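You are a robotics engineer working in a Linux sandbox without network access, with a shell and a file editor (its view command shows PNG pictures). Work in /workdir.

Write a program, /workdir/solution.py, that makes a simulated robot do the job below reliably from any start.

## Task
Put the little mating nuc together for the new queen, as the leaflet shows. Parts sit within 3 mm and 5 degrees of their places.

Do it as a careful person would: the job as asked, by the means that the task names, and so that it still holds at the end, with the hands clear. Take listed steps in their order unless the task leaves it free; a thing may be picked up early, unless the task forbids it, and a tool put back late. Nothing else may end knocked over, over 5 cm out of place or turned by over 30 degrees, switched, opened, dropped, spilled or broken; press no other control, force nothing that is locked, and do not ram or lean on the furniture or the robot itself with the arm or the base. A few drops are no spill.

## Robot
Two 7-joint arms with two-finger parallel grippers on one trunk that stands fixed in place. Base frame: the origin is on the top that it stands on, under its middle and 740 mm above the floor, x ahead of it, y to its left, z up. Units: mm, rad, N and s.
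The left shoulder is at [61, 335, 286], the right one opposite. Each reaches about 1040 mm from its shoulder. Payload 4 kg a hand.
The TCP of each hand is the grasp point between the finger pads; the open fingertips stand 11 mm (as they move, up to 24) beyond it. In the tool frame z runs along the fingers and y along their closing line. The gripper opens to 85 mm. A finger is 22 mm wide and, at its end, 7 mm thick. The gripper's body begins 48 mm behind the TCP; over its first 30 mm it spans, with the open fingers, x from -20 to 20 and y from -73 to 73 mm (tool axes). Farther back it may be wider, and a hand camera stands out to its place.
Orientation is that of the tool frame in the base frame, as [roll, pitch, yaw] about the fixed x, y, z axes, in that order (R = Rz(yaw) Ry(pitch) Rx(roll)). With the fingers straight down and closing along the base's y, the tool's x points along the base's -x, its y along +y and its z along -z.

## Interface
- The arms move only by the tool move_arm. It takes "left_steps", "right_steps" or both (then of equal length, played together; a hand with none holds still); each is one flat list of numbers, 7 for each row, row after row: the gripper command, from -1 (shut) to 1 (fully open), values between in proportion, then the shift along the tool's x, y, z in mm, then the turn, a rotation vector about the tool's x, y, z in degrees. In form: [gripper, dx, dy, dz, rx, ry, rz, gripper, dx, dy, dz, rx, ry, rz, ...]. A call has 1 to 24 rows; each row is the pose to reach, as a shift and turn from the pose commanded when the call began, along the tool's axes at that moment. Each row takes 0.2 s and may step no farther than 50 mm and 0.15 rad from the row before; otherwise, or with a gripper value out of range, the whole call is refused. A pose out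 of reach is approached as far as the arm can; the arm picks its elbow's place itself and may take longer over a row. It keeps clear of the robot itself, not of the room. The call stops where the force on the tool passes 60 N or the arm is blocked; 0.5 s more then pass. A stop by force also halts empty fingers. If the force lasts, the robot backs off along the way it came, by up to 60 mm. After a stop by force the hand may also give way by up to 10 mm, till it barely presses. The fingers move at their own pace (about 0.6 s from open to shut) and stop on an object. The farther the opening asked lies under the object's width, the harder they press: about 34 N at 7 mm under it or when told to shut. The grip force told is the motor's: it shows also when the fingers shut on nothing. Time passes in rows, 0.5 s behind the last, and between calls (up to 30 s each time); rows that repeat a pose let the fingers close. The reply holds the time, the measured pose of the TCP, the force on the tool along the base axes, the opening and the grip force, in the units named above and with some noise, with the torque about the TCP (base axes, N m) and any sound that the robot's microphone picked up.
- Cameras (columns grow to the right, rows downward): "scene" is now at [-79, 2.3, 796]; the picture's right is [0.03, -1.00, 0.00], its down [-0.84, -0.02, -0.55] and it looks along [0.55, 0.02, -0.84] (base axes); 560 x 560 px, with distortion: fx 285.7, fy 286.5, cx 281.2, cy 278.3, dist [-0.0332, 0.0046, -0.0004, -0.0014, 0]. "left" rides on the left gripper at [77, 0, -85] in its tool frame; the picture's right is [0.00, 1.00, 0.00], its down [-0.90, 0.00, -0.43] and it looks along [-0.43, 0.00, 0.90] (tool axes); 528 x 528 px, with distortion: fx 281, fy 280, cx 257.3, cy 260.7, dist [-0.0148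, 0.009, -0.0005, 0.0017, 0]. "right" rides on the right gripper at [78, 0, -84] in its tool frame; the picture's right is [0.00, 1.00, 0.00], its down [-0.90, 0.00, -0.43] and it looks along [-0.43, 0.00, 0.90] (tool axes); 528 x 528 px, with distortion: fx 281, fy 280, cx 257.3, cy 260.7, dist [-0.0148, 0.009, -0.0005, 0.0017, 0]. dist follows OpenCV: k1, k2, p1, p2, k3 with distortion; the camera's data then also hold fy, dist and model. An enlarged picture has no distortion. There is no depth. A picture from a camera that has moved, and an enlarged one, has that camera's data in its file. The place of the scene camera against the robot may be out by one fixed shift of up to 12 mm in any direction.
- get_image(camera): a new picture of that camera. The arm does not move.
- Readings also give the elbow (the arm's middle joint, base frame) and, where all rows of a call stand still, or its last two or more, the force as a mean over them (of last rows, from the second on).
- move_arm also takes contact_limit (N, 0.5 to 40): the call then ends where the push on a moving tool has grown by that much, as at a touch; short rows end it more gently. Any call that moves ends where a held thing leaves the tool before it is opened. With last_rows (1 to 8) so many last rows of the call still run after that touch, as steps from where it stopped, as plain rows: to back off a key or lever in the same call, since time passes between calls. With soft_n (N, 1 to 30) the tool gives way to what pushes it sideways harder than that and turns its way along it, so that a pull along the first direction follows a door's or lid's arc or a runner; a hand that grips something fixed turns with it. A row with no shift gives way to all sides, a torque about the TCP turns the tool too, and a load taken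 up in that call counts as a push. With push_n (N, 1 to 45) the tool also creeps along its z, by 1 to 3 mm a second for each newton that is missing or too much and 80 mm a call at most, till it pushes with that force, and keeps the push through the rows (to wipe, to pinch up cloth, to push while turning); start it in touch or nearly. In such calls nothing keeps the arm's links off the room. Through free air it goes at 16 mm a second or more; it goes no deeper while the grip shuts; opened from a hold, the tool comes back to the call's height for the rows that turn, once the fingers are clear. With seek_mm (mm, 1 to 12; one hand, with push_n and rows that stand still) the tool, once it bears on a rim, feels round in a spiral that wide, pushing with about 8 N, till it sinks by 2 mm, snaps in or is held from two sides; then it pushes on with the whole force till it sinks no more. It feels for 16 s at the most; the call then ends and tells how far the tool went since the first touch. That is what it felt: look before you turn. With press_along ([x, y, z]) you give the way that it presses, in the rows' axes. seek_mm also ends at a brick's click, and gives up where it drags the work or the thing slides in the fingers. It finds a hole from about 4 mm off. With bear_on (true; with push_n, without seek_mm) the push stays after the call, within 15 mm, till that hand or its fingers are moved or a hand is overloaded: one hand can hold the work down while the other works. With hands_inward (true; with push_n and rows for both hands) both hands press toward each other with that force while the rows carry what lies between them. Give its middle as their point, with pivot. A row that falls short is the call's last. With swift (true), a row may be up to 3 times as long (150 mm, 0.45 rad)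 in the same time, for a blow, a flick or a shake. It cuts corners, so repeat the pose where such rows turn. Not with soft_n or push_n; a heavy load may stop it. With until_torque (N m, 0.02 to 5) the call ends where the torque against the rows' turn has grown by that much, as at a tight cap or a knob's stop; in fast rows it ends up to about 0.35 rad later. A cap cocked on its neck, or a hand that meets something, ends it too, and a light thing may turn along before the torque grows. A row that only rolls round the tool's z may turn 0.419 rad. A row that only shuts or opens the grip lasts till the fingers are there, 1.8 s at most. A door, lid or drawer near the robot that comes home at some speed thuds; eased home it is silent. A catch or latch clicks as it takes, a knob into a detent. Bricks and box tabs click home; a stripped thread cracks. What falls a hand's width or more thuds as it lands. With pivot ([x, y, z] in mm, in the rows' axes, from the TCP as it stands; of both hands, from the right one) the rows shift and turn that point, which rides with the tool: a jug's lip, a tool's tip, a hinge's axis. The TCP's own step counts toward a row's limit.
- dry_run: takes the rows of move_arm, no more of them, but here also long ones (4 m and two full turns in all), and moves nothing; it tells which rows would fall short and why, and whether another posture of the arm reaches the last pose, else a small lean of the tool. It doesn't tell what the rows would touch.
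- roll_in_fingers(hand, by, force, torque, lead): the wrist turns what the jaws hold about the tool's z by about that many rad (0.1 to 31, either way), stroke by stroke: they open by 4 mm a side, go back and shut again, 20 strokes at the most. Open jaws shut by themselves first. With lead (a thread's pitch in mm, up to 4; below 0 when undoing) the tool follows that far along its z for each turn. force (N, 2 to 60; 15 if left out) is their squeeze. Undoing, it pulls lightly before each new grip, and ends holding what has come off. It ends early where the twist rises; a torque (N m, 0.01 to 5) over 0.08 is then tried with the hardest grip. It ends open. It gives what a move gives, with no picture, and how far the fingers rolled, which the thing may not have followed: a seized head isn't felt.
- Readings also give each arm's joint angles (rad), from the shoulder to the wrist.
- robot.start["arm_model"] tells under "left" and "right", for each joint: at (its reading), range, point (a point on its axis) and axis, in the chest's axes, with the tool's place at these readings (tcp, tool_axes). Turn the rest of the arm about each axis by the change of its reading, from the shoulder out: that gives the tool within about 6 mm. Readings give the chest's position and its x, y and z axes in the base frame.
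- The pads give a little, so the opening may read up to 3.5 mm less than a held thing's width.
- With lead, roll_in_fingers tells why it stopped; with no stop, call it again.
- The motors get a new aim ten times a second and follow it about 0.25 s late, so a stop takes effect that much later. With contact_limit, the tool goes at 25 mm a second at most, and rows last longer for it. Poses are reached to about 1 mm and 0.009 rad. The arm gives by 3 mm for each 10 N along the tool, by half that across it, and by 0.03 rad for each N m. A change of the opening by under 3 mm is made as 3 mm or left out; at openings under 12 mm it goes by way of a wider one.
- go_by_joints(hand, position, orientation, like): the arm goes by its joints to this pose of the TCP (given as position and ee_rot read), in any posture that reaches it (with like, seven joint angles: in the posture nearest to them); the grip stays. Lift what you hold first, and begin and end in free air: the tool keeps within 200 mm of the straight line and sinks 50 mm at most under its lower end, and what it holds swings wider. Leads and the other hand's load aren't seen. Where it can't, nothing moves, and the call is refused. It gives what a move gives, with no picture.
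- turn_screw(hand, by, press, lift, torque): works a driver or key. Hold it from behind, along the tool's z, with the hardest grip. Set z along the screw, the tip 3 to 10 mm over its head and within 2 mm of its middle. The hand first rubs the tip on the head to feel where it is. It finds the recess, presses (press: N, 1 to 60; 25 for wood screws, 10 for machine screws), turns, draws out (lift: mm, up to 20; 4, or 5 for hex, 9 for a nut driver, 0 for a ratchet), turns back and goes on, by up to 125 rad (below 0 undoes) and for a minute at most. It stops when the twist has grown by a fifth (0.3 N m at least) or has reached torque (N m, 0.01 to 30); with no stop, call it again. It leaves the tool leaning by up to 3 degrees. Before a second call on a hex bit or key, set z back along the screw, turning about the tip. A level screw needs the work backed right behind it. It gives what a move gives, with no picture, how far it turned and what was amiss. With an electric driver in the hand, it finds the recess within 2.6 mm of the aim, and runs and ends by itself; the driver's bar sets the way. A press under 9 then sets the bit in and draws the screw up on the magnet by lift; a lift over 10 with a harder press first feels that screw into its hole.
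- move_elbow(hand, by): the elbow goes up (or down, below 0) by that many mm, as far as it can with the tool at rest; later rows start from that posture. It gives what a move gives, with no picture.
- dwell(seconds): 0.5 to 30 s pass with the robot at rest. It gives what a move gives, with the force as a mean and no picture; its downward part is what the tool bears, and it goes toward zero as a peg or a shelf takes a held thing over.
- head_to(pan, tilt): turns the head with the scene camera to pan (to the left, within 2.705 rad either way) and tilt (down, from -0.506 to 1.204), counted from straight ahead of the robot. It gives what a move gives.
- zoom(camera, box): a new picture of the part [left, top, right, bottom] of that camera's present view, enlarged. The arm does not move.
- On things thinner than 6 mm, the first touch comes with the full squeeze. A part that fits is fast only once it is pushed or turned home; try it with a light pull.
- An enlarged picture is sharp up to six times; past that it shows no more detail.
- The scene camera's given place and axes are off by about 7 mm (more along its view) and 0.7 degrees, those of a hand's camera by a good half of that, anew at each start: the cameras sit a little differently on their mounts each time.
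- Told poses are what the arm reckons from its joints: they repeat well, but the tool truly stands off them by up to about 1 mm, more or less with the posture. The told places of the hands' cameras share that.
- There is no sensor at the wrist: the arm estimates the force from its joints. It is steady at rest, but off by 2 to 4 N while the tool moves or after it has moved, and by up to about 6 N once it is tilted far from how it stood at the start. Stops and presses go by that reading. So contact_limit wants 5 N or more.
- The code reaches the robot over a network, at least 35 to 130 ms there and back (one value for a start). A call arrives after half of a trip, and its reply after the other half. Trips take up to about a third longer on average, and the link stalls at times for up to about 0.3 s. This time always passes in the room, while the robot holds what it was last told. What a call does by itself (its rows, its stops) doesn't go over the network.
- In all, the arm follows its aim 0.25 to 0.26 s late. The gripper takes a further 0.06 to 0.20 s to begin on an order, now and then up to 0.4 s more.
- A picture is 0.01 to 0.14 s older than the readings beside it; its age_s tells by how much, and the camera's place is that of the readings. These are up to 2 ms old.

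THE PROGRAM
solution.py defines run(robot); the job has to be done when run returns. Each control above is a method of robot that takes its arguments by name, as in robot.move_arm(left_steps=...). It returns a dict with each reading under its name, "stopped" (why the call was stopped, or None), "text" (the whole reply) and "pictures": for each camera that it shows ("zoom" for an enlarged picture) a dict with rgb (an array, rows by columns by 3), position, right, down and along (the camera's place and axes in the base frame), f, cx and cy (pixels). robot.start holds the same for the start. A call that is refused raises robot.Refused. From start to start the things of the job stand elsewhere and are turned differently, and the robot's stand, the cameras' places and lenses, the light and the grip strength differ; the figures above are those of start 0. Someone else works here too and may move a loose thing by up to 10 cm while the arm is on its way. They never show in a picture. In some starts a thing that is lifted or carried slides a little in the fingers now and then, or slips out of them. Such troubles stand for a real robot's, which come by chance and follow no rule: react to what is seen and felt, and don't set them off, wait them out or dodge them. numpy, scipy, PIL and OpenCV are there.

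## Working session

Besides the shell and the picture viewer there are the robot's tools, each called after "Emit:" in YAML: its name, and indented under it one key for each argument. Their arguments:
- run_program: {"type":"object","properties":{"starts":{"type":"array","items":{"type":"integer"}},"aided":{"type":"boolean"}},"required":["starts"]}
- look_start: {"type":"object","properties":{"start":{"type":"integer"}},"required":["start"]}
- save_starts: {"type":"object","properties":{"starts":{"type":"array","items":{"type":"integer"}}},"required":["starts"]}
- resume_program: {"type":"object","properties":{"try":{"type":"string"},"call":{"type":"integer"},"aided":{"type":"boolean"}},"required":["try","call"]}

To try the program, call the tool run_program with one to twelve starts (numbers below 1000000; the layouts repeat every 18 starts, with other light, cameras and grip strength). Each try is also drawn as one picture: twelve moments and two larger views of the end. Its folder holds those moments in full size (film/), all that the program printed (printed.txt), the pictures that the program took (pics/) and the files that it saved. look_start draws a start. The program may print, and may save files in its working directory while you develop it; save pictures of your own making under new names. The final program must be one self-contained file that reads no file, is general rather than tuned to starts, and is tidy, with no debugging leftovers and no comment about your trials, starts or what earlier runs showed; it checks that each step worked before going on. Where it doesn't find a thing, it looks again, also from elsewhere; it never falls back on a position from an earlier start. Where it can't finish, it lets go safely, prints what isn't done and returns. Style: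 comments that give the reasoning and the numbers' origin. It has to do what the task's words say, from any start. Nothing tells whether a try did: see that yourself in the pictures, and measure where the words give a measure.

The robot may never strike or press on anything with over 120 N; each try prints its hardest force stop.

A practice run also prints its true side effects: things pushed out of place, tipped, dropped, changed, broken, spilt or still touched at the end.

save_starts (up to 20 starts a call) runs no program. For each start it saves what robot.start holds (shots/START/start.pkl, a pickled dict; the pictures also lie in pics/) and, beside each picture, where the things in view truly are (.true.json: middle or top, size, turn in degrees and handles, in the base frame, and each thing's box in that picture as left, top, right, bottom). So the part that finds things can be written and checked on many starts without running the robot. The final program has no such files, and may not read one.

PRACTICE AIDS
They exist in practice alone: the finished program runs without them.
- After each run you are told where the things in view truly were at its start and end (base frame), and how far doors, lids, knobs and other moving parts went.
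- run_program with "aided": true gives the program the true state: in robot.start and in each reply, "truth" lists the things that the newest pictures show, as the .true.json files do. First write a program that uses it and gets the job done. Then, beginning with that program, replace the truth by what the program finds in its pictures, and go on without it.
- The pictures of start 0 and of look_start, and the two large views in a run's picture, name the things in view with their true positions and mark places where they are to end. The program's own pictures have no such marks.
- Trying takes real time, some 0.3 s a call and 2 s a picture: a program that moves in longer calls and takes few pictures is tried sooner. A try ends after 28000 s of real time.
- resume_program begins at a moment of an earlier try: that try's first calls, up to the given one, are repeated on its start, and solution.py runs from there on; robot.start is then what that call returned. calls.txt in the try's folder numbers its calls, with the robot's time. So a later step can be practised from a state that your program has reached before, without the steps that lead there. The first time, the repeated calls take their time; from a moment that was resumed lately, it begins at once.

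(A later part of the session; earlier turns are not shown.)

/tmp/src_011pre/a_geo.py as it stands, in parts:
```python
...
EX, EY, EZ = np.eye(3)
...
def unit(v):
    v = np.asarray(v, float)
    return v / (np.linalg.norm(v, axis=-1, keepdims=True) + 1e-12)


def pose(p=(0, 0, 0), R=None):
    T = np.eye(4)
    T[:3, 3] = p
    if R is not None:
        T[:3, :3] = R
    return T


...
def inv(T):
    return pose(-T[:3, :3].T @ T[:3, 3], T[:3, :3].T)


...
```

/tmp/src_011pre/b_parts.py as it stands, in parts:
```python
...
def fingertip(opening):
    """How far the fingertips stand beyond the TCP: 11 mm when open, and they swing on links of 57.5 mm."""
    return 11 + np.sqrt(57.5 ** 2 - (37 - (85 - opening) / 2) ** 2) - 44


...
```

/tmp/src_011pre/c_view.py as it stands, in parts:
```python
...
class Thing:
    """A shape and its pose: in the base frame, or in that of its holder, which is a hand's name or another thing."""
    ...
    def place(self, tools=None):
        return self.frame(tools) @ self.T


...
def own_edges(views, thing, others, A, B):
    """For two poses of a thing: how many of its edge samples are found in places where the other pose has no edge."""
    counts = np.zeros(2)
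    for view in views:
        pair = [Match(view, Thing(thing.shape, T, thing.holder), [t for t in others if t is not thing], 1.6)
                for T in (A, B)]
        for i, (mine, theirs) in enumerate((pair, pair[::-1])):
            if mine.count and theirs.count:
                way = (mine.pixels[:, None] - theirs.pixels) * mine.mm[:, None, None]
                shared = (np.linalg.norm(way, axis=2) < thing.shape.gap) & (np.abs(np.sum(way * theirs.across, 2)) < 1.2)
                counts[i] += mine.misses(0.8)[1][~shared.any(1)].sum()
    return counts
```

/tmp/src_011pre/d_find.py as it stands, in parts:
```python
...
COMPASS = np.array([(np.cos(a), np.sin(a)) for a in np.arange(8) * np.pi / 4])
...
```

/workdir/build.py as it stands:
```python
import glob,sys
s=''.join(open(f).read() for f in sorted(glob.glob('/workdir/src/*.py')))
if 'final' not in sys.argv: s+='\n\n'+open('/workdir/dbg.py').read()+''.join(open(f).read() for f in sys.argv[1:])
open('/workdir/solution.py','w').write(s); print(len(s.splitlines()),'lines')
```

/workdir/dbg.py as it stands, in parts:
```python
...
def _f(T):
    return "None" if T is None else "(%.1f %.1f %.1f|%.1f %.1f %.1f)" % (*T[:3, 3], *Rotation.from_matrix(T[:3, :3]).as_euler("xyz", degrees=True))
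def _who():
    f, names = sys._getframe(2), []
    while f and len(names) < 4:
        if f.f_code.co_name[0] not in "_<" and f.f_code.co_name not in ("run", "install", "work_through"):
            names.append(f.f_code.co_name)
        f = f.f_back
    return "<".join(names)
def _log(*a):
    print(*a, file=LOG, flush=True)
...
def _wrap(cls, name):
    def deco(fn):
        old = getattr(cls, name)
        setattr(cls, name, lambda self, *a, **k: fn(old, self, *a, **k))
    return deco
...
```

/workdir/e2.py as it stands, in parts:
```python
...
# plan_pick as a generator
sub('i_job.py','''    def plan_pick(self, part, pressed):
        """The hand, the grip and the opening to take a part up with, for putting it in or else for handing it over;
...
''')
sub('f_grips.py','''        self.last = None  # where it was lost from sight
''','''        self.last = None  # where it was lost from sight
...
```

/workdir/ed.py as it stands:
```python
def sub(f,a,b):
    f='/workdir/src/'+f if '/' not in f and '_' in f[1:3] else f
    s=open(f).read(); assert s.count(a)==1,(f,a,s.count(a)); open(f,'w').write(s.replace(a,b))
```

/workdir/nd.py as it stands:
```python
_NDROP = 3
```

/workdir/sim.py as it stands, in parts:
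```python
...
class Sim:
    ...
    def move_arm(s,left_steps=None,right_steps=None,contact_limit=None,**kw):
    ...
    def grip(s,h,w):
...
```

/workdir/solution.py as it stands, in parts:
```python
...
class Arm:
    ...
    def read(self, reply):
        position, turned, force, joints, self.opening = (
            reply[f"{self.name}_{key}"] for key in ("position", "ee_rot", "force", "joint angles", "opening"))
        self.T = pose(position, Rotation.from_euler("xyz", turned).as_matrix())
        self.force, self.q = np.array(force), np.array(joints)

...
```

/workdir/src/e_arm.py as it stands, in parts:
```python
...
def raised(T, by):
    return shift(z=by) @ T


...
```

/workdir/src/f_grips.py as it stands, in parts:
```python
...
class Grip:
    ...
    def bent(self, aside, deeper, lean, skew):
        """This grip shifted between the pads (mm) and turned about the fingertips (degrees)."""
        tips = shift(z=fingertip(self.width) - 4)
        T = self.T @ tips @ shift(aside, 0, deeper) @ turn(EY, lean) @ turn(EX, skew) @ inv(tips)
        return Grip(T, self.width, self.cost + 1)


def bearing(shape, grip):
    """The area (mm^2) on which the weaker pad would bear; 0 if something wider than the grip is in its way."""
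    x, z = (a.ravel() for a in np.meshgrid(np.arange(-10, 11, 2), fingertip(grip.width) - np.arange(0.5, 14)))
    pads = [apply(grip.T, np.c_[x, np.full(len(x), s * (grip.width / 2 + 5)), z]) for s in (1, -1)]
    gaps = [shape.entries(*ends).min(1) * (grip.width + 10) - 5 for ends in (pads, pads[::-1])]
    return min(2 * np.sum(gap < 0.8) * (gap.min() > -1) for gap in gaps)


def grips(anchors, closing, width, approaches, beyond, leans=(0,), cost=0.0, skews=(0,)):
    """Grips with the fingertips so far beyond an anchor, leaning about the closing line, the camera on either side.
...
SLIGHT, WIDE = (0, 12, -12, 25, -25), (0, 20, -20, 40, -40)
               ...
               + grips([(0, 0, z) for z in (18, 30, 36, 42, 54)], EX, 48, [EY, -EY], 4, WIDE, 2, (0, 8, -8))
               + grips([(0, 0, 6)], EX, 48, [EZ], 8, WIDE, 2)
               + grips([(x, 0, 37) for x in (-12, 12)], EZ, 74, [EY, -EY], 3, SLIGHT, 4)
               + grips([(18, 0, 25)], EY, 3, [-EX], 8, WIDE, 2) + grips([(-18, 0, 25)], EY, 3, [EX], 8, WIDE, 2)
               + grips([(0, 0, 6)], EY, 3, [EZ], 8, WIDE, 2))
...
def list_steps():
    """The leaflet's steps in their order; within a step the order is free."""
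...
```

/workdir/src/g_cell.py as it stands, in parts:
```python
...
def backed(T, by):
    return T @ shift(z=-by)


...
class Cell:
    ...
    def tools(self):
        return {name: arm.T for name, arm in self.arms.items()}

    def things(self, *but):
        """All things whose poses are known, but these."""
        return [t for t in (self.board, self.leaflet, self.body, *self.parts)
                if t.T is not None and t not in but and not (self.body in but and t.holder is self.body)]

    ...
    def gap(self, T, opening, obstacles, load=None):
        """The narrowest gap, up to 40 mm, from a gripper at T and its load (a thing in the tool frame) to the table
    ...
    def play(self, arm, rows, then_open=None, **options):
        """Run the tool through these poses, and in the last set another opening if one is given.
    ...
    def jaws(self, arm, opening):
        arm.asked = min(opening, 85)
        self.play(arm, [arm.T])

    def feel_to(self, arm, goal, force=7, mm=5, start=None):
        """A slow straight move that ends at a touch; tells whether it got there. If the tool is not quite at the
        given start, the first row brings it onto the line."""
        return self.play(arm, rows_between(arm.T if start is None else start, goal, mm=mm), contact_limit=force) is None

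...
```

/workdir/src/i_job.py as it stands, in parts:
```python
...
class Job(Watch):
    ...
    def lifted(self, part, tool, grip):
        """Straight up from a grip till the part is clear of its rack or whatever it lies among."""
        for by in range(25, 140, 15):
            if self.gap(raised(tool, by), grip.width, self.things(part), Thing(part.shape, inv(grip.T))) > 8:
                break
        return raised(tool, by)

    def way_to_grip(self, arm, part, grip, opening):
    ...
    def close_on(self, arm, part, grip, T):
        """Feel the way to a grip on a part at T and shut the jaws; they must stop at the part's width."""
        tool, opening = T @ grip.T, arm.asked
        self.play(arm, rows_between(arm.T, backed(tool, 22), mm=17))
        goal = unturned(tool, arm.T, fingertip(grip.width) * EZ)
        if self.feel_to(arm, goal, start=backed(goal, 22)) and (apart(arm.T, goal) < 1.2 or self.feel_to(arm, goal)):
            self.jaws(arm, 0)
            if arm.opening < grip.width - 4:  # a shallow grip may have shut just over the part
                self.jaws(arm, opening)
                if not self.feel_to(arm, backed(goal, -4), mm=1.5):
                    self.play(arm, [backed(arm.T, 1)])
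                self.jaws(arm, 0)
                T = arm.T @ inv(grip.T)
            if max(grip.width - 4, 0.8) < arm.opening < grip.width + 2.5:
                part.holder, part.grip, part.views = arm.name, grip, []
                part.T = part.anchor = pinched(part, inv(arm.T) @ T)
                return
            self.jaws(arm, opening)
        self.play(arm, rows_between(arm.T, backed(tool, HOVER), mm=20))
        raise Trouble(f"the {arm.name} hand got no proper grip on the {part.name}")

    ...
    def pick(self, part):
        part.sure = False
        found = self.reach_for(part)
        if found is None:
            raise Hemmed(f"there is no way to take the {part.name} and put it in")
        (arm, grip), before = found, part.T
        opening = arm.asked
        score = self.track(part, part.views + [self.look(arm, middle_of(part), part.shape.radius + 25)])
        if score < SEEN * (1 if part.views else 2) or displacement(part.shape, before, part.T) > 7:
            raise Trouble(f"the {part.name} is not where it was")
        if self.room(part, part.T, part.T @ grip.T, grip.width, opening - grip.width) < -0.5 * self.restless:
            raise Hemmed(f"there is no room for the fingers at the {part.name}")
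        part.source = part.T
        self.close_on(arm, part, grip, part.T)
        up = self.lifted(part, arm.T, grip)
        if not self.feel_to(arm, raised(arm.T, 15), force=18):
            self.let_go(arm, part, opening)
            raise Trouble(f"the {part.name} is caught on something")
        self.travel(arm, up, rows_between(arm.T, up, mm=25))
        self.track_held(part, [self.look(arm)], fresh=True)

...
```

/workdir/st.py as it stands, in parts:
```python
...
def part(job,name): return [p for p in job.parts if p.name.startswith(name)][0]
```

```bash
cd /workdir; export OMP_NUM_THREADS=1 OPENBLAS_NUM_THREADS=1; (timeout 560 python p7.py 010_start19 15 0 2 > /tmp/p7a.txt 2>&1 &) ; timeout 560 python sim.py 5 > /tmp/sim5.txt 2>&1; tail -30 /tmp/p7a.txt; tail -30 /tmp/sim5.txt
```

```text
Trying again: there is no way to take the queen excluder and put it in
Trying again: there is no way to take the queen excluder and put it in
   sim: go_by_joints left [-0.23  0.19  0.01  1.51 -0.    1.44  0.04]
   sim: contact board
Trying again: there is no way to take the queen excluder and put it in
   SIM: CRASH left comb frame -4.9953613
Trying again: the left hand did not arrive: force
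   sim: contact nuc body
The queen excluder is in.
   sim: contact nuc body
The feeder is in.
END t=181 pics=42 hits=['comb frame'] queen  0.2, feeder 0.1, comb f 149.0, comb f 201.8, comb f 257.3, vent s 103.5, entran 84.4, crown  271.5, cork 135.9, cell p 138.9, roof 278.9
cpu 76 /tmp/sim1915
The comb frame is in.
   sim: contact nuc body
The comb frame is in.
   sim: contact nuc body
The comb frame is in.
Trying again: there is no way to take the vent slide and put it in
   sim: contact nuc body
The entrance slide is in.
Trying again: there is no way to take the vent slide and put it in
Trying again: there is no way to take the vent slide and put it in
Trying again: there is no way to take the vent slide and put it in
Trying again: there is no way to take the vent slide and put it in
   sim: go_by_joints right [-0.13  0.19  0.13  1.51 -0.02  1.44  0.46]
   SIM: CRASH right entrance slide -4.3626347
Trying again: the right hand did not arrive: force
   SIM: CRASH right entrance slide -4.361766
   sim: go_by_joints right [-0.13  0.19  0.13  1.51 -0.02  1.44  0.46]
   sim: contact nuc body
The vent slide is in.
   sim: contact nuc body
The crown board is in.
   sim: contact crown board
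The cork is in.
   sim: contact crown board
The cell plug is in.
   sim: contact nuc body
The roof is in.
The nuc is put together.
END t=498 pics=136 hits=['entrance slide', 'entrance slide'] queen  0.3, fondan 0.1, comb f 0.3, comb f 0.5, comb f 0.3, crown  0.3, cell p 0.5, feed h 0.4, nuc ro 0.1, entran 0.1, vent s 0.1
cpu 417
```

```bash
cd /workdir; head -20 /tmp/sim5.txt; ls -d /tmp/sim* ; python lg.py /tmp/sim1915 | head; sed -n 120,175p sim.py
```

```text
=== start 5
survey 48s body True nuc b:0.2 queen:0.8 feede:0.7 comb :0.4 comb :0.5 comb :0.6 vent :0.6 entra:20.5 crown:0.3 cork:0.2 cell :0.2 roof:0.1
   sim: go_by_joints right [-0.13  0.19  0.13  1.51 -0.02  1.44  0.46]
   sim: contact nuc body
The queen excluder is in.
   sim: contact nuc body
The feeder is in.
   sim: contact nuc body
The comb frame is in.
   sim: contact nuc body
The comb frame is in.
   sim: contact nuc body
The comb frame is in.
Trying again: there is no way to take the vent slide and put it in
   sim: contact nuc body
The entrance slide is in.
Trying again: there is no way to take the vent slide and put it in
Trying again: there is no way to take the vent slide and put it in
Trying again: there is no way to take the vent slide and put it in
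Trying again: there is no way to take the vent slide and put it in
/tmp/sim0
/tmp/sim1
/tmp/sim13
/tmp/sim17
/tmp/sim1915
/tmp/sim2
/tmp/sim2052
/tmp/sim2260
/tmp/sim3168
/tmp/sim5
/tmp/sim5.txt
/tmp/sim8
/tmp/sim9
0 queen excluder t 1 5 entries 0 there is no way to take the queen excluder and put it in'
1 queen excluder t 6 10 entries 0 there is no way to take the queen excluder and put it in'
2 queen excluder t 13 84 entries 0 there is no way to take the queen excluder and put it in'
3 queen excluder t 87 108 entries 0 'the left hand did not arrive: force'
4 queen excluder t 117 148 entries 7 
5 feeder t 150 181 entries 3 
                    p=p[(abs(p[:,0])<11)&(p[:,2]<tip)&(p[:,2]>tip-39)&(abs(p[:,1])<a.opening/2)]
                    if not len(p): 
                        if wd<a.opening-14: break
                        continue
                    if np.ptp(p[:,1])>=wd-.5:
                        if best is None or np.ptp(p[:,1])>best[0]: best=np.ptp(p[:,1]),th,(p[:,1].max()+p[:,1].min())/2
                        break
            if best:
                wd,th,y=best; a.opening=wd-.8; s.hold[h]=th
                if abs(y)>2: print('   SIM: off-centre grip',y)
                if th.holder is None: th.T=shift(y=-y)@inv(a.T)@th.T; th.holder=h
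                return
        a.opening=w
    def go_by_joints(s,hand,position,orientation,like):
        a=s.A[hand]; a.q=np.array(like,float); T=pose(position,Rotation.from_euler('xyz',orientation).as_matrix())
        for R in rows_between(a.chain(a.q)[0],T): s.ik(a,R)
        s.clock+=9; print('   sim: go_by_joints',hand,a.q); return s.reply()
    def zoom(s,camera,box):
        p=s.d['pictures'][camera]; n=len(p['rgb']); k=n/(box[2]-box[0]); s.n+=1; s.clock+=.2
        T=View(p,Camera(camera)).told if camera=='scene' else s.A[camera].T@s.A[camera].eye
        f,cx,cy=p['f']*k,(p['cx']-box[0])*k,(p['cy']-box[1])*k
        G=[Thing(gripper_shape(round(a.opening),h!=camera),a.T) for h,a in s.A.items()]
        rgb=render(T@s.mount[camera],f,cx,cy,n,s.th+G,s.tools(),s.rng); s.last=rgb
        return {'pictures':{'zoom':dict(rgb=rgb,position=T[:3,3],right=T[:3,0],down=T[:3,1],along=T[:3,2],f=f,cx=cx,cy=cy)}}
    def report(s):
        B=[t for t in s.th if t.shape is BODY][0].T; out=[]
        for t in s.th:
            seats=[x for st in list_steps() for p in st if p.shape is t.shape for x in p.seats]
            if seats: out.append('%s %.1f'%(t.name[:6],min(apart(inv(B)@t.place(s.tools()),x) for x in seats)))
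        print('END t=%.0f pics=%d hits=%s'%(s.clock,s.n,s.hits),', '.join(out))
if __name__=='__main__':
    os.makedirs('/tmp/sim'+sys.argv[1],exist_ok=True); os.chdir('/tmp/sim'+sys.argv[1]); exec(open('/workdir/dbg.py').read()); _sv=Watch.survey
    for st in sys.argv[1:]:
        s=Sim(int(st)); t0=time.time(); print('=== start',st)
        def sv(job):
            _sv(job); print('survey %.0fs'%(time.time()-t0),'body',job.body.sure,*['%s:%s'%(p.name[:5],'None' if p.T is None else '%.1f'%min(np.linalg.norm(middle_of(p)-middle_of(t)) for t in s.th if t.shape is p.shape)) for p in [job.body]+job.parts])
        Job.survey=sv
        run(s); s.report(); print('cpu %.0f'%(time.time()-t0))
```

```bash
cd /workdir; python lg.py /tmp/sim1915 2-3 70 full | cut -c1-230; python lg.py /tmp/sim5
```

```text
queen excluder v5r v6r v7r v8l v9l v10l v11s
 best queen excluder spot 0.76 0.62 0.25 0.20 0.12 0.11 0.01 (277.7 -208.0 27.3|-178.2 -82.3 125.1) v12r v13r
 best queen excluder inspect 0.73 0.73 0.39 0.35 (277.7 -208.0 27.4|-179.2 -82.2 126.1)
 best queen excluder inspect 0.73 0.73 0.38 0.37 (277.7 -208.0 27.4|-179.2 -82.2 126.1)
 best queen excluder inspect 0.73 0.73 0.38 0.37 (277.7 -208.0 27.4|-179.2 -82.2 126.1)
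== no plan 0.1s
== no plan 2.5s
== plan feeder left w 12 28 cost 0.0 (0.0 0.0 83.5|180.0 0.0 180.0) lean 0 0.3s
#33 t68 l travel<reach_for<make_room n=34 (177.9 -113.6 147.3|179.6 -0.2 122.1) err [ 0. 0. -0.1] 0.03 F [0 0 0] o28.0  v14l 0.81 d0.2 (178.4 -112.7 8.8|0.4 0.1 -57.9) inbody (-333.1 123.9 -0.5|0.4 0.1 -103.3)
#35 t69 l close_on<make_room n=2 (177.9 -113.4 114.4|179.6 -0.1 122.1) err [ 0. -0.1 0.1] 0.01 F [0 0 0] o28.0 
#36 t71 l feel_to<make_room n=5 (178.0 -113.2 92.3|179.6 -0.1 122.1) err [ 0. 0. -0.] 0.00 F [0 0 0] o28.0 
#37 t72 l jaws<make_room n=1 (178.0 -113.2 92.3|179.6 -0.1 122.1) err [0. 0. 0.] 0.00 F [0 0 0] o11.2 
#38 t73 l feel_to<make_room n=4 (178.0 -113.2 107.3|179.6 -0.1 122.1) err [0. 0. 0.] 0.00 F [0 0 0] o11.2 
#39 t74 l travel<make_room n=1 (178.0 -113.2 117.3|179.6 -0.1 122.1) err [0. 0. 0.] 0.00 F [0 0 0] o11.2  v15l 0.76 d0.2 slid (-0.1 0.0 -0.1|0.0 0.0 -0.0) inbody (-333.1 123.8 24.6|0.4 0.1 -103.2)
#42 t79 l travel<set_down<make_room n=21 (314.7 -17.6 103.9|180.0 0.0 -135.0) err [-0.1 0. -0. ] 0.01 F [0 0 0] o11.2 
#43 t81 l feel_to<set_down<make_room n=7 (314.8 -17.6 91.6|-180.0 0.0 -135.0) err [0. 0. 0.7] 0.05 F [0 0 0] o11.2 STOP the force on the tool changed by as much as was asked
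#44 t82 l jaws<let_go<set_down<make_room n=1 (314.8 -17.6 91.6|-180.0 0.0 -135.0) err [0. 0. 0.] 0.00 F [0 0 0] o24.0 
#45 t84 l let_go<set_down<make_room n=4 (314.8 -17.6 146.6|-180.0 0.0 -135.0) err [ 0. -0. 0.] 0.00 F [0 0 0] o85.0 
!!!! Hemmed('there is no way to take the queen excluder and put it in')

queen excluder v16r v17r
 best queen excluder inspect 0.74 0.74 0.38 0.05 (277.7 -208.0 27.5|-179.0 -82.2 125.9)
 best queen excluder inspect 0.74 0.73 0.38 0.38 (277.7 -208.0 27.5|-179.0 -82.2 125.9)
 best queen excluder inspect 0.74 0.73 0.38 0.38 (277.7 -208.0 27.5|-179.0 -82.2 125.9)
== plan queen excluder left w 10 26 cost 6.0 (26.8 -20.0 80.0|-90.0 0.0 90.0) lean 8 0.4s
#53 t102 l travel<reach_for n=25 (207.6 -147.7 97.7|172.2 0.2 37.0) err [ 0. 0. -0.] 0.04 F [0 0 0] o26.0  v18l 0.77 d0.1 (277.7 -208.0 27.4|-179.0 -82.2 126.0) inbody (-331.1 -13.7 18.2|-179.1 -82.2 80.7)
#55 t103 l close_on n=2 (210.2 -151.4 65.0|172.2 0.1 37.0) err [ 0. -0. 0.] 0.03 F [0 0 0] o26.0 
#56 t105 l feel_to n=5 (211.9 -153.8 43.2|172.2 0.1 37.0) err [-0. -0. 0.] 0.00 F [0 0 0] o26.0 
#57 t106 l jaws n=1 (211.9 -153.8 43.2|172.2 0.1 37.0) err [0. 0. 0.] 0.00 F [0 0 0] o9.2 
#58 t107 l feel_to n=4 (211.9 -153.8 58.2|172.2 0.1 37.0) err [0. 0. 0.] 0.00 F [0 0 0] o9.2 
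#59 t108 l travel n=3 (211.9 -153.8 81.6|172.2 0.1 37.0) err [ 0. 0. -46.6] 0.00 F [0 0 0] o9.2 STOP force
!!!! Trouble('the left hand did not arrive: force')

0 queen excluder t 39 74 entries 4 
1 feeder t 78 99 entries 3 
2 comb frame t 103 122 entries 3 
3 comb frame t 124 145 entries 3 
4 comb frame t 148 172 entries 3 
5 vent slide t 174 187 entries 0 there is no way to take the vent slide and put it in'
6 entrance slide t 189 237 entries 3 
7 vent slide t 239 249 entries 0 there is no way to take the vent slide and put it in'
8 vent slide t 252 285 entries 0 there is no way to take the vent slide and put it in'
9 vent slide t 287 294 entries 0 there is no way to take the vent slide and put it in'
10 vent slide t 295 304 entries 0 there is no way to take the vent slide and put it in'
11 vent slide t 307 363 entries 0 'the right hand did not arrive: force'
12 vent slide t 364 410 entries 5 
13 crown board t 412 432 entries 1 
14 cork t 434 451 entries 2 
15 cell plug t 453 470 entries 2 
16 roof t 473 498 entries 2 
```

```bash
cd /workdir; python lg.py /tmp/sim5 5-5 70 full | cut -c1-230;  python lg.py /tmp/sim5 11-12 40 full | cut -c1-230; python lg.py 009_start23; grep -h "vent" runs/009_start23/log.txt | head -8 | cut -c1-200
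```

```text
vent slide v50r v51r v52r
== no plan 7.8s
== no plan 21.2s
!!!! Hemmed('there is no way to take the vent slide and put it in')


vent slide v86r v87r v88r v89l v90l v91l v92s v93r v94r v95r
== no plan 7.7s
== plan vent slide right w 48 64 cost 3.0 (0.0 -20.7 12.2|179.9 89.6 -90.0) lean 0 15.9s
#249 t357 r travel<reach_for n=5 (521.9 -48.3 86.4|180.0 -0.3 -39.1) err [-0. 0. 0.1] 0.06 F [0 0 0] o64.0  v96r 0.86 d0.1 (531.7 -56.3 10.6|-90.0 -0.0 50.9) inbody (-13.9 -150.2 1.5|-90.1 0.0 6.0)
#251 t358 r close_on n=2 (522.1 -48.5 53.3|180.0 -0.4 -39.0) err [-0. -0. -0.] 0.06 F [0 0 0] o64.0 
#252 t360 r feel_to n=5 (522.2 -48.6 31.3|180.0 -0.4 -39.0) err [-0. -0.1 -0. ] 0.00 F [0 0 0] o64.0 
#253 t361 r jaws n=1 (522.2 -48.6 31.3|180.0 -0.4 -39.0) err [0. 0. 0.] 0.00 F [0 0 0] o47.2 
#254 t362 r feel_to n=3 (522.2 -48.6 46.3|180.0 -0.4 -39.0) err [0. 0. 0.] 0.00 F [0 0 0] o47.2 
#255 t363 r travel n=5 (522.2 -48.6 92.3|180.0 -0.4 -39.0) err [ 0. 0. -69.] 0.00 F [0 0 0] o47.2 STOP force
!!!! Trouble('the right hand did not arrive: force')

vent slide
#256 t364 r park<plan_or_tidy n=7 (522.2 -48.6 92.3|180.0 -0.4 -39.0) err [ 0. 0. -277.7] 0.00 F [0 0 0] o47.2 STOP force
#258 t376 r travel n=14 (560.0 -178.9 226.7|-180.0 39.8 -90.0) err [-0. -0.1 -0.1] 0.05 F [0 0 0] o47.2  v97r 0.75 d0.1 slid (-0.1 0.0 -0.0|-0.0 -0.0 0.0) inbody (-77.5 -253.9 194.2|-49.9 -0.1 -45.0)
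#261 t385 l travel n=35 (560.0 -86.0 315.3|-179.9 -39.8 -90.1) err [-0. -0. -0.] 0.03 F [0 0 0] o26.0  v98l 0.76 d0.2 (560.1 -174.8 203.1|-49.8 -0.1 0.0) inbody (-77.4 -253.9 194.2|-49.9 -0.1 -44.9)
#263 t386 l close_on n=2 (560.0 -107.0 290.0|-179.9 -39.8 -90.1) err [ 0.1 -0. -0. ] 0.03 F [0 0 0] o26.0 
#264 t387 l feel_to n=5 (559.9 -121.1 273.2|-179.9 -39.8 -90.1) err [-0.1 -0. 0. ] 0.00 F [0 0 0] o26.0 
#265 t388 l jaws n=1 (559.9 -121.1 273.2|-179.9 -39.8 -90.1) err [0. 0. 0.] 0.00 F [0 0 0] o13.2 
#266 t389 r jaws n=1 (560.0 -178.9 226.7|-180.0 39.8 -90.0) err [0. 0. 0.] 0.00 F [0 0 0] o60.0 
#267 t390 r hand_over n=4 (560.0 -223.7 280.5|-180.0 39.8 -90.0) err [ 0. -0. -0.] 0.00 F [0 0 0] o60.0  v99l 0.78 d0.2 slid (-0.0 -0.0 0.2|0.0 -0.1 0.0) inbody (-77.4 -253.7 194.0|-49.8 -0.1 -45.0)
#270 t395 l travel n=9 (534.7 28.2 218.5|-180.0 10.0 -45.0) err [ 0. 0. -0.1] 0.02 F [0 0 0] o13.2  v100l v101r |b 0.59 d0.5 0.78 d0.0 JOINT slid (-0.0 -0.0 0.1|-0.0 -0.1 -0.0) inbody (48.1 -73.7 123.1|0.1 -0.0 -0.0)
#274 t401 l feel_to<lower n=14 (532.2 30.5 151.4|-180.0 10.0 -45.0) err [-0.1 -0. 0. ] 0.00 F [0 0 0] o13.2  v102l v103l v104r |b 0.57 d0.3 0.82 d0.1 JOINT slid (0.0 -0.0 0.0|-0.0 -0.1 -0.0) inbody (48.0 -70.3 56.0|0.0 -0.0 -0.0)
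#278 t402 l feel_to<lower n=2 (532.3 30.5 148.4|-180.0 10.0 -45.0) err [ 0.1 -0. -0. ] 0.00 F [0 0 0] o13.2 
#279 t404 l feel_to<lower n=5 (532.2 30.5 135.4|-180.0 10.0 -45.0) err [-0. -0. -0.] 0.00 F [0 0 0] o13.2  v105l v106r |b 0.57 d0.3 0.74 d0.1 JOINT slid (0.0 -0.0 0.1|0.0 -0.1 0.0) inbody (48.1 -70.3 40.0|0.0 -0.0 -0.1)
#282 t406 l feel_to<lower n=6 (532.2 30.4 106.4|-180.0 10.0 -45.0) err [ 0. -0. 0.] 0.00 F [0 0 0] o13.2 
#283 t407 l feel_to<lower n=6 (532.2 30.5 103.7|-180.0 10.0 -45.0) err [0. 0.1 5.3] 0.00 F [0 0 0] o13.2 STOP the force on the tool changed by as much as was asked v107l 0.61 d0.1 slid (-0.1 -0.0 0.2|0.0 -0.1 0.0) inbody (48.0 -70
 ENTRY vent slide (0.0 0.1 0.3|0.1 -0.0 -0.1)
#285 t408 l jaws<let_go n=1 (532.2 30.5 103.7|-180.0 10.0 -45.0) err [0. 0. 0.] 0.00 F [0 0 0] o19.0 
#286 t410 l let_go n=4 (538.9 23.7 157.8|-180.0 10.0 -45.0) err [-0. -0. -0.1] 0.00 F [0 0 0] o85.0  v108l |b 0.57 d0.5 0.73 d0.2 (519.2 43.8 17.4|0.1 -0.1 44.9) inbody (48.0 -70.3 8.1|0.1 -0.0 -0.0)

0 queen excluder t 90 127 entries 5 
1 feeder t 131 158 entries 4 
2 comb frame t 162 189 entries 4 
3 comb frame t 192 216 entries 4 
4 comb frame t 219 243 entries 4 
5 vent slide t 248 325 entries 4 
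6 entrance slide t 329 392 entries 4 
7 crown board t 396 416 entries 2 
8 cork t 420 442 entries 3 
9 cell plug t 446 476 entries 4 
10 roof t 486 517 entries 4 
   best vent slide spot<survey 0.00 0.00 (537.9 -71.0 8.5|-0.0 0.1 -135.1)
   best vent slide spot<survey 0.54 0.54 0.39 0.16 0.14 0.08 0.00 0.00 (530.7 -55.3 33.3|98.3 -0.7 -130.1)
==== install vent slide
   best vent slide inspect<find 0.59 0.46 0.39 0.38 (473.4 -8.8 21.7|81.3 0.4 51.3)
   best vent slide inspect<find 0.58 0.47 0.38 0.36 (473.4 -8.8 21.7|81.3 0.4 51.2)
== plan vent slide right w 48 64 cost 2.8 (0.0 16.4 42.0|180.0 70.0 90.0) lean 11 2.3s
   track vent slide 0.75 d0.4 (473.7 -9.0 21.9|81.4 0.3 51.3)  inbody (-21.0 -75.4 13.0|81.4 0.3 6.2)
   track vent slide 0.73 d1.2   slid (-0.7 -0.1 0.4|-0.0 -0.0 0.0) inbody (-20.5 -76.6 127.0|81.4 0.1 5.8)
```

```bash
cd /workdir; export OMP_NUM_THREADS=1 OPENBLAS_NUM_THREADS=1; python - <<'E'
from ed import sub
sub('i_job.py','''            self.jaws(arm, 0)
            if arm.opening < grip.width - 4:  # a shallow grip may have shut just over the part
                self.jaws(arm, opening)
                if not self.feel_to(arm, backed(goal, -4), mm=1.5):
                    self.play(arm, [backed(arm.T, 1)])
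                self.jaws(arm, 0)
                T = arm.T @ inv(grip.T)
''','''            if bearing(part.shape, grip.bent(0, -2, 0, 0)) < 0.6 * bearing(part.shape, grip):
                # For so shallow a grip the tips feel for the ground, and back off by as far as shutting swings them.
                swing = fingertip(grip.width) - fingertip(opening)
                self.feel_to(arm, backed(goal, -4 - swing), mm=1.5)
                self.play(arm, [backed(arm.T, swing + 0.5)])
                T = arm.T @ inv(grip.T)
            self.jaws(arm, 0)
''')
sub('i_job.py','''        """Straight up from a grip till the part is clear of its rack or whatever it lies among."""
        for by in range(25, 140, 15):
            if self.gap(raised(tool, by), grip.width, self.things(part), Thing(part.shape, inv(grip.T))) > 8:
                break
        return raised(tool, by)
''','''        """Up from a grip till the part is clear of its rack or whatever it lies among: straight up, unless something
        hangs over it and a slanting way is free."""
        others, load, ends = self.things(part), Thing(part.shape, inv(grip.T)), []
        for way in np.vstack([EZ, np.c_[0.7 * COMPASS, np.ones(8)]]):
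            gaps = []
            for by in range(9, 140, 8):
                gaps.append(self.gap(pose(by * way) @ tool, grip.width, others, load))
                if by > 24 and gaps[-1] > 8:
                    break
            ends.append(pose(by * way) @ tool)
            if min(gaps) > -2:
                return ends[-1]
        return ends[0]
''')
sub('i_job.py','''        if not self.feel_to(arm, raised(arm.T, 15), force=18):''','''        if not self.feel_to(arm, pose(15 * unit(up[:3, 3] - arm.T[:3, 3])) @ arm.T, force=18):''')
sub('f_grips.py','''               + grips([(0, 0, 6)], EX, 48, [EZ], 8, WIDE, 2)
''','''               + grips([(0, 0, 6)], EX, 48, [EZ], 8, WIDE, 2)
               + grips([(0, 0, z) for z in (12, 30)], EX, 48, [EY], 0, (0,), 8)
''')
E
cat > q11.py <<'E'
from dev import *
for st in list_steps():
    for p in st:
        sh=[(g.width,round(g.cost,1)) for g in p.grips if bearing(p.shape,g.bent(0,-2,0,0))<.6*bearing(p.shape,g)]
        print(p.name,len(p.grips),'shallow',len(sh),sorted(set(sh)),'zero',sum(bearing(p.shape,g)==0 for g in p.grips))
E
python q11.py
```

```text
queen excluder 68 shallow 8 [(10, 6.0)] zero 0
feeder 30 shallow 0 [] zero 0
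comb frame 128 shallow 0 [] zero 0
comb frame 128 shallow 0 [] zero 0
comb frame 128 shallow 0 [] zero 0
vent slide 396 shallow 4 [(48, 8.0)] zero 80
entrance slide 396 shallow 4 [(48, 8.0)] zero 80
crown board 36 shallow 0 [] zero 0
cork 164 shallow 36 [(24, 3.0), (24, 3.5)] zero 0
cell plug 188 shallow 108 [(15, 3.0), (15, 3.9), (15, 4.8), (15, 5.7), (24, 7.7)] zero 0
roof 10 shallow 0 [] zero 0
```

```bash
cd /workdir; export OMP_NUM_THREADS=1 OPENBLAS_NUM_THREADS=1; python - <<'E'
from ed import sub
sub('i_job.py','''            if bearing(part.shape, grip.bent(0, -2, 0, 0)) < 0.6 * bearing(part.shape, grip):''','''            if not part.round and bearing(part.shape, grip.bent(0, -2, 0, 0)) < 0.6 * bearing(part.shape, grip):''')
sub('i_job.py','''                self.feel_to(arm, backed(goal, -4 - swing), mm=1.5)
                self.play(arm, [backed(arm.T, swing + 0.5)])
                T = arm.T @ inv(grip.T)
''','''                touched = not self.feel_to(arm, backed(goal, -4 - swing), mm=1.5)
                self.play(arm, [backed(arm.T, swing + 0.5)])
                T = arm.T @ inv(grip.T) if touched else T
''')
E
grep -n "view" /tmp/sim5/log.txt | sed -n 50,54p | cut -c1-80; cp -r /tmp/sim5 runs/sim_start5; (timeout 560 python p7.py 010_start19 15 0 2 > /tmp/p7a.txt 2>&1 &) ; timeout 560 python p7.py sim_start5 52 3 4 > /tmp/p7b.txt 2>&1; tail -12 /tmp/p7a.txt; tail -14 /tmp/p7b.txt
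```

```text
208:#137 view 50 right inspect<find
210:#139 view 51 right inspect<find
212:#142 view 52 right inspect<find
218:#144 view 53 right inspect<find
220:#146 view 54 right inspect<find
   sim: contact finger-board
   sim: contact nuc body
The vent slide is in.
   sim: contact nuc body
The entrance slide is in.
END t=116 pics=28 hits=[] queen  0.0, feeder 0.0, comb f 0.0, comb f 0.0, comb f 0.0, vent s 0.2, entran 0.1, crown  320.1, cork 195.7, cell p 199.0, roof 292.9
cpu 51 /tmp/simt552
```

```bash
cd /workdir; sleep 20; tail -12 /tmp/p7a.txt; cat > drop.py <<'E'
# ---- practice-only: let some parts fall on the way, to try the recovery
_CAP[0] = 1300; _D = {}
@_wrap(Watch, "survey")
def _survey2(old, self):
    old(self)
    rng = np.random.default_rng(int(self.robot.start["pictures"]["scene"]["rgb"].astype(np.int64).sum() % 1000003))
    names = ["queen excluder", "feeder", "comb frame", "vent slide", "entrance slide", "crown board", "cork", "cell plug", "roof"]
    p = np.array([2, 1, 2, 1.5, 1.5, 2, 1.5, 1.5, 1]); kinds = rng.choice(names, _NDROP, replace=False, p=p / p.sum())
    _D.update({k: rng.random() for k in kinds})
    print("drops", {str(k): round(v, 2) for k, v in _D.items()})
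@_wrap(Cell, "travel")
def _travel(old, self, arm, goal, rows=None):
    part = self.load(arm)
    if part is not None and part.name in _D and rows is not None and _who().split("<")[0] in ("insert", "hand_over", "set_down"):
        k = min(int(_D.pop(part.name) * len(rows)), len(rows) - 1)
        self.play(arm, rows[:k])
        _log("   DROP", part.name, _f(inv(self.body.T) @ part.place(self.tools())))
        w = min(arm.opening + 8, 85) / 42.5 - 1
        self.robot.move_arm(**{arm.name + "_steps": [w, 0, 0, 0, 0, 0, 0] * 2})
        self.play(arm, [arm.T])
        rows = rows[k:]
    return old(self, arm, goal, rows)
E
echo "_NDROP = 2" > nd.py; python build.py drop.py nd.py; awk 'length>120{print FILENAME": "FNR}' src/*.py
```

```text
2269 lines
src/c_view.py: 286
```

```bash
cd /workdir; sleep 60; cat /tmp/p7a.txt; pgrep -af p7.py; python lg.py /tmp/sim1915; python - <<'E'
from ed import sub
sub('c_view.py','''                shared = (np.linalg.norm(way, axis=2) < thing.shape.gap) & (np.abs(np.sum(way * theirs.across, 2)) < 1.2)
''','''                near = np.linalg.norm(way, axis=2) < thing.shape.gap
                shared = near & (np.abs(np.sum(way * theirs.across, 2)) < 1.2)
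''')
E
```

```text
Trying again: there is no way to take the queen excluder and put it in
Trying again: there is no way to take the queen excluder and put it in
   sim: go_by_joints left [-0.23  0.19  0.01  1.51 -0.    1.44  0.04]
   sim: contact board
Trying again: there is no way to take the queen excluder and put it in
   sim: contact finger-queen excluder
   sim: contact nuc body
The queen excluder is in.
   sim: contact nuc body
The feeder is in.
END t=186 pics=43 hits=[] queen  0.2, feeder 0.2, comb f 149.0, comb f 201.8, comb f 257.3, vent s 103.5, entran 84.4, crown  271.5, cork 135.9, cell p 138.9, roof 278.9
cpu 85 /tmp/sim1915
0 queen excluder t 1 5 entries 0 there is no way to take the queen excluder and put it in'
1 queen excluder t 6 10 entries 0 there is no way to take the queen excluder and put it in'
2 queen excluder t 13 83 entries 0 there is no way to take the queen excluder and put it in'
3 queen excluder t 87 148 entries 7 
4 feeder t 151 186 entries 3 
```

```bash
cd /workdir; python build.py drop.py nd.py; python -c "import ast;ast.parse(open('solution.py').read())"; cp -r src /tmp/src_011
```

```text
2270 lines
```

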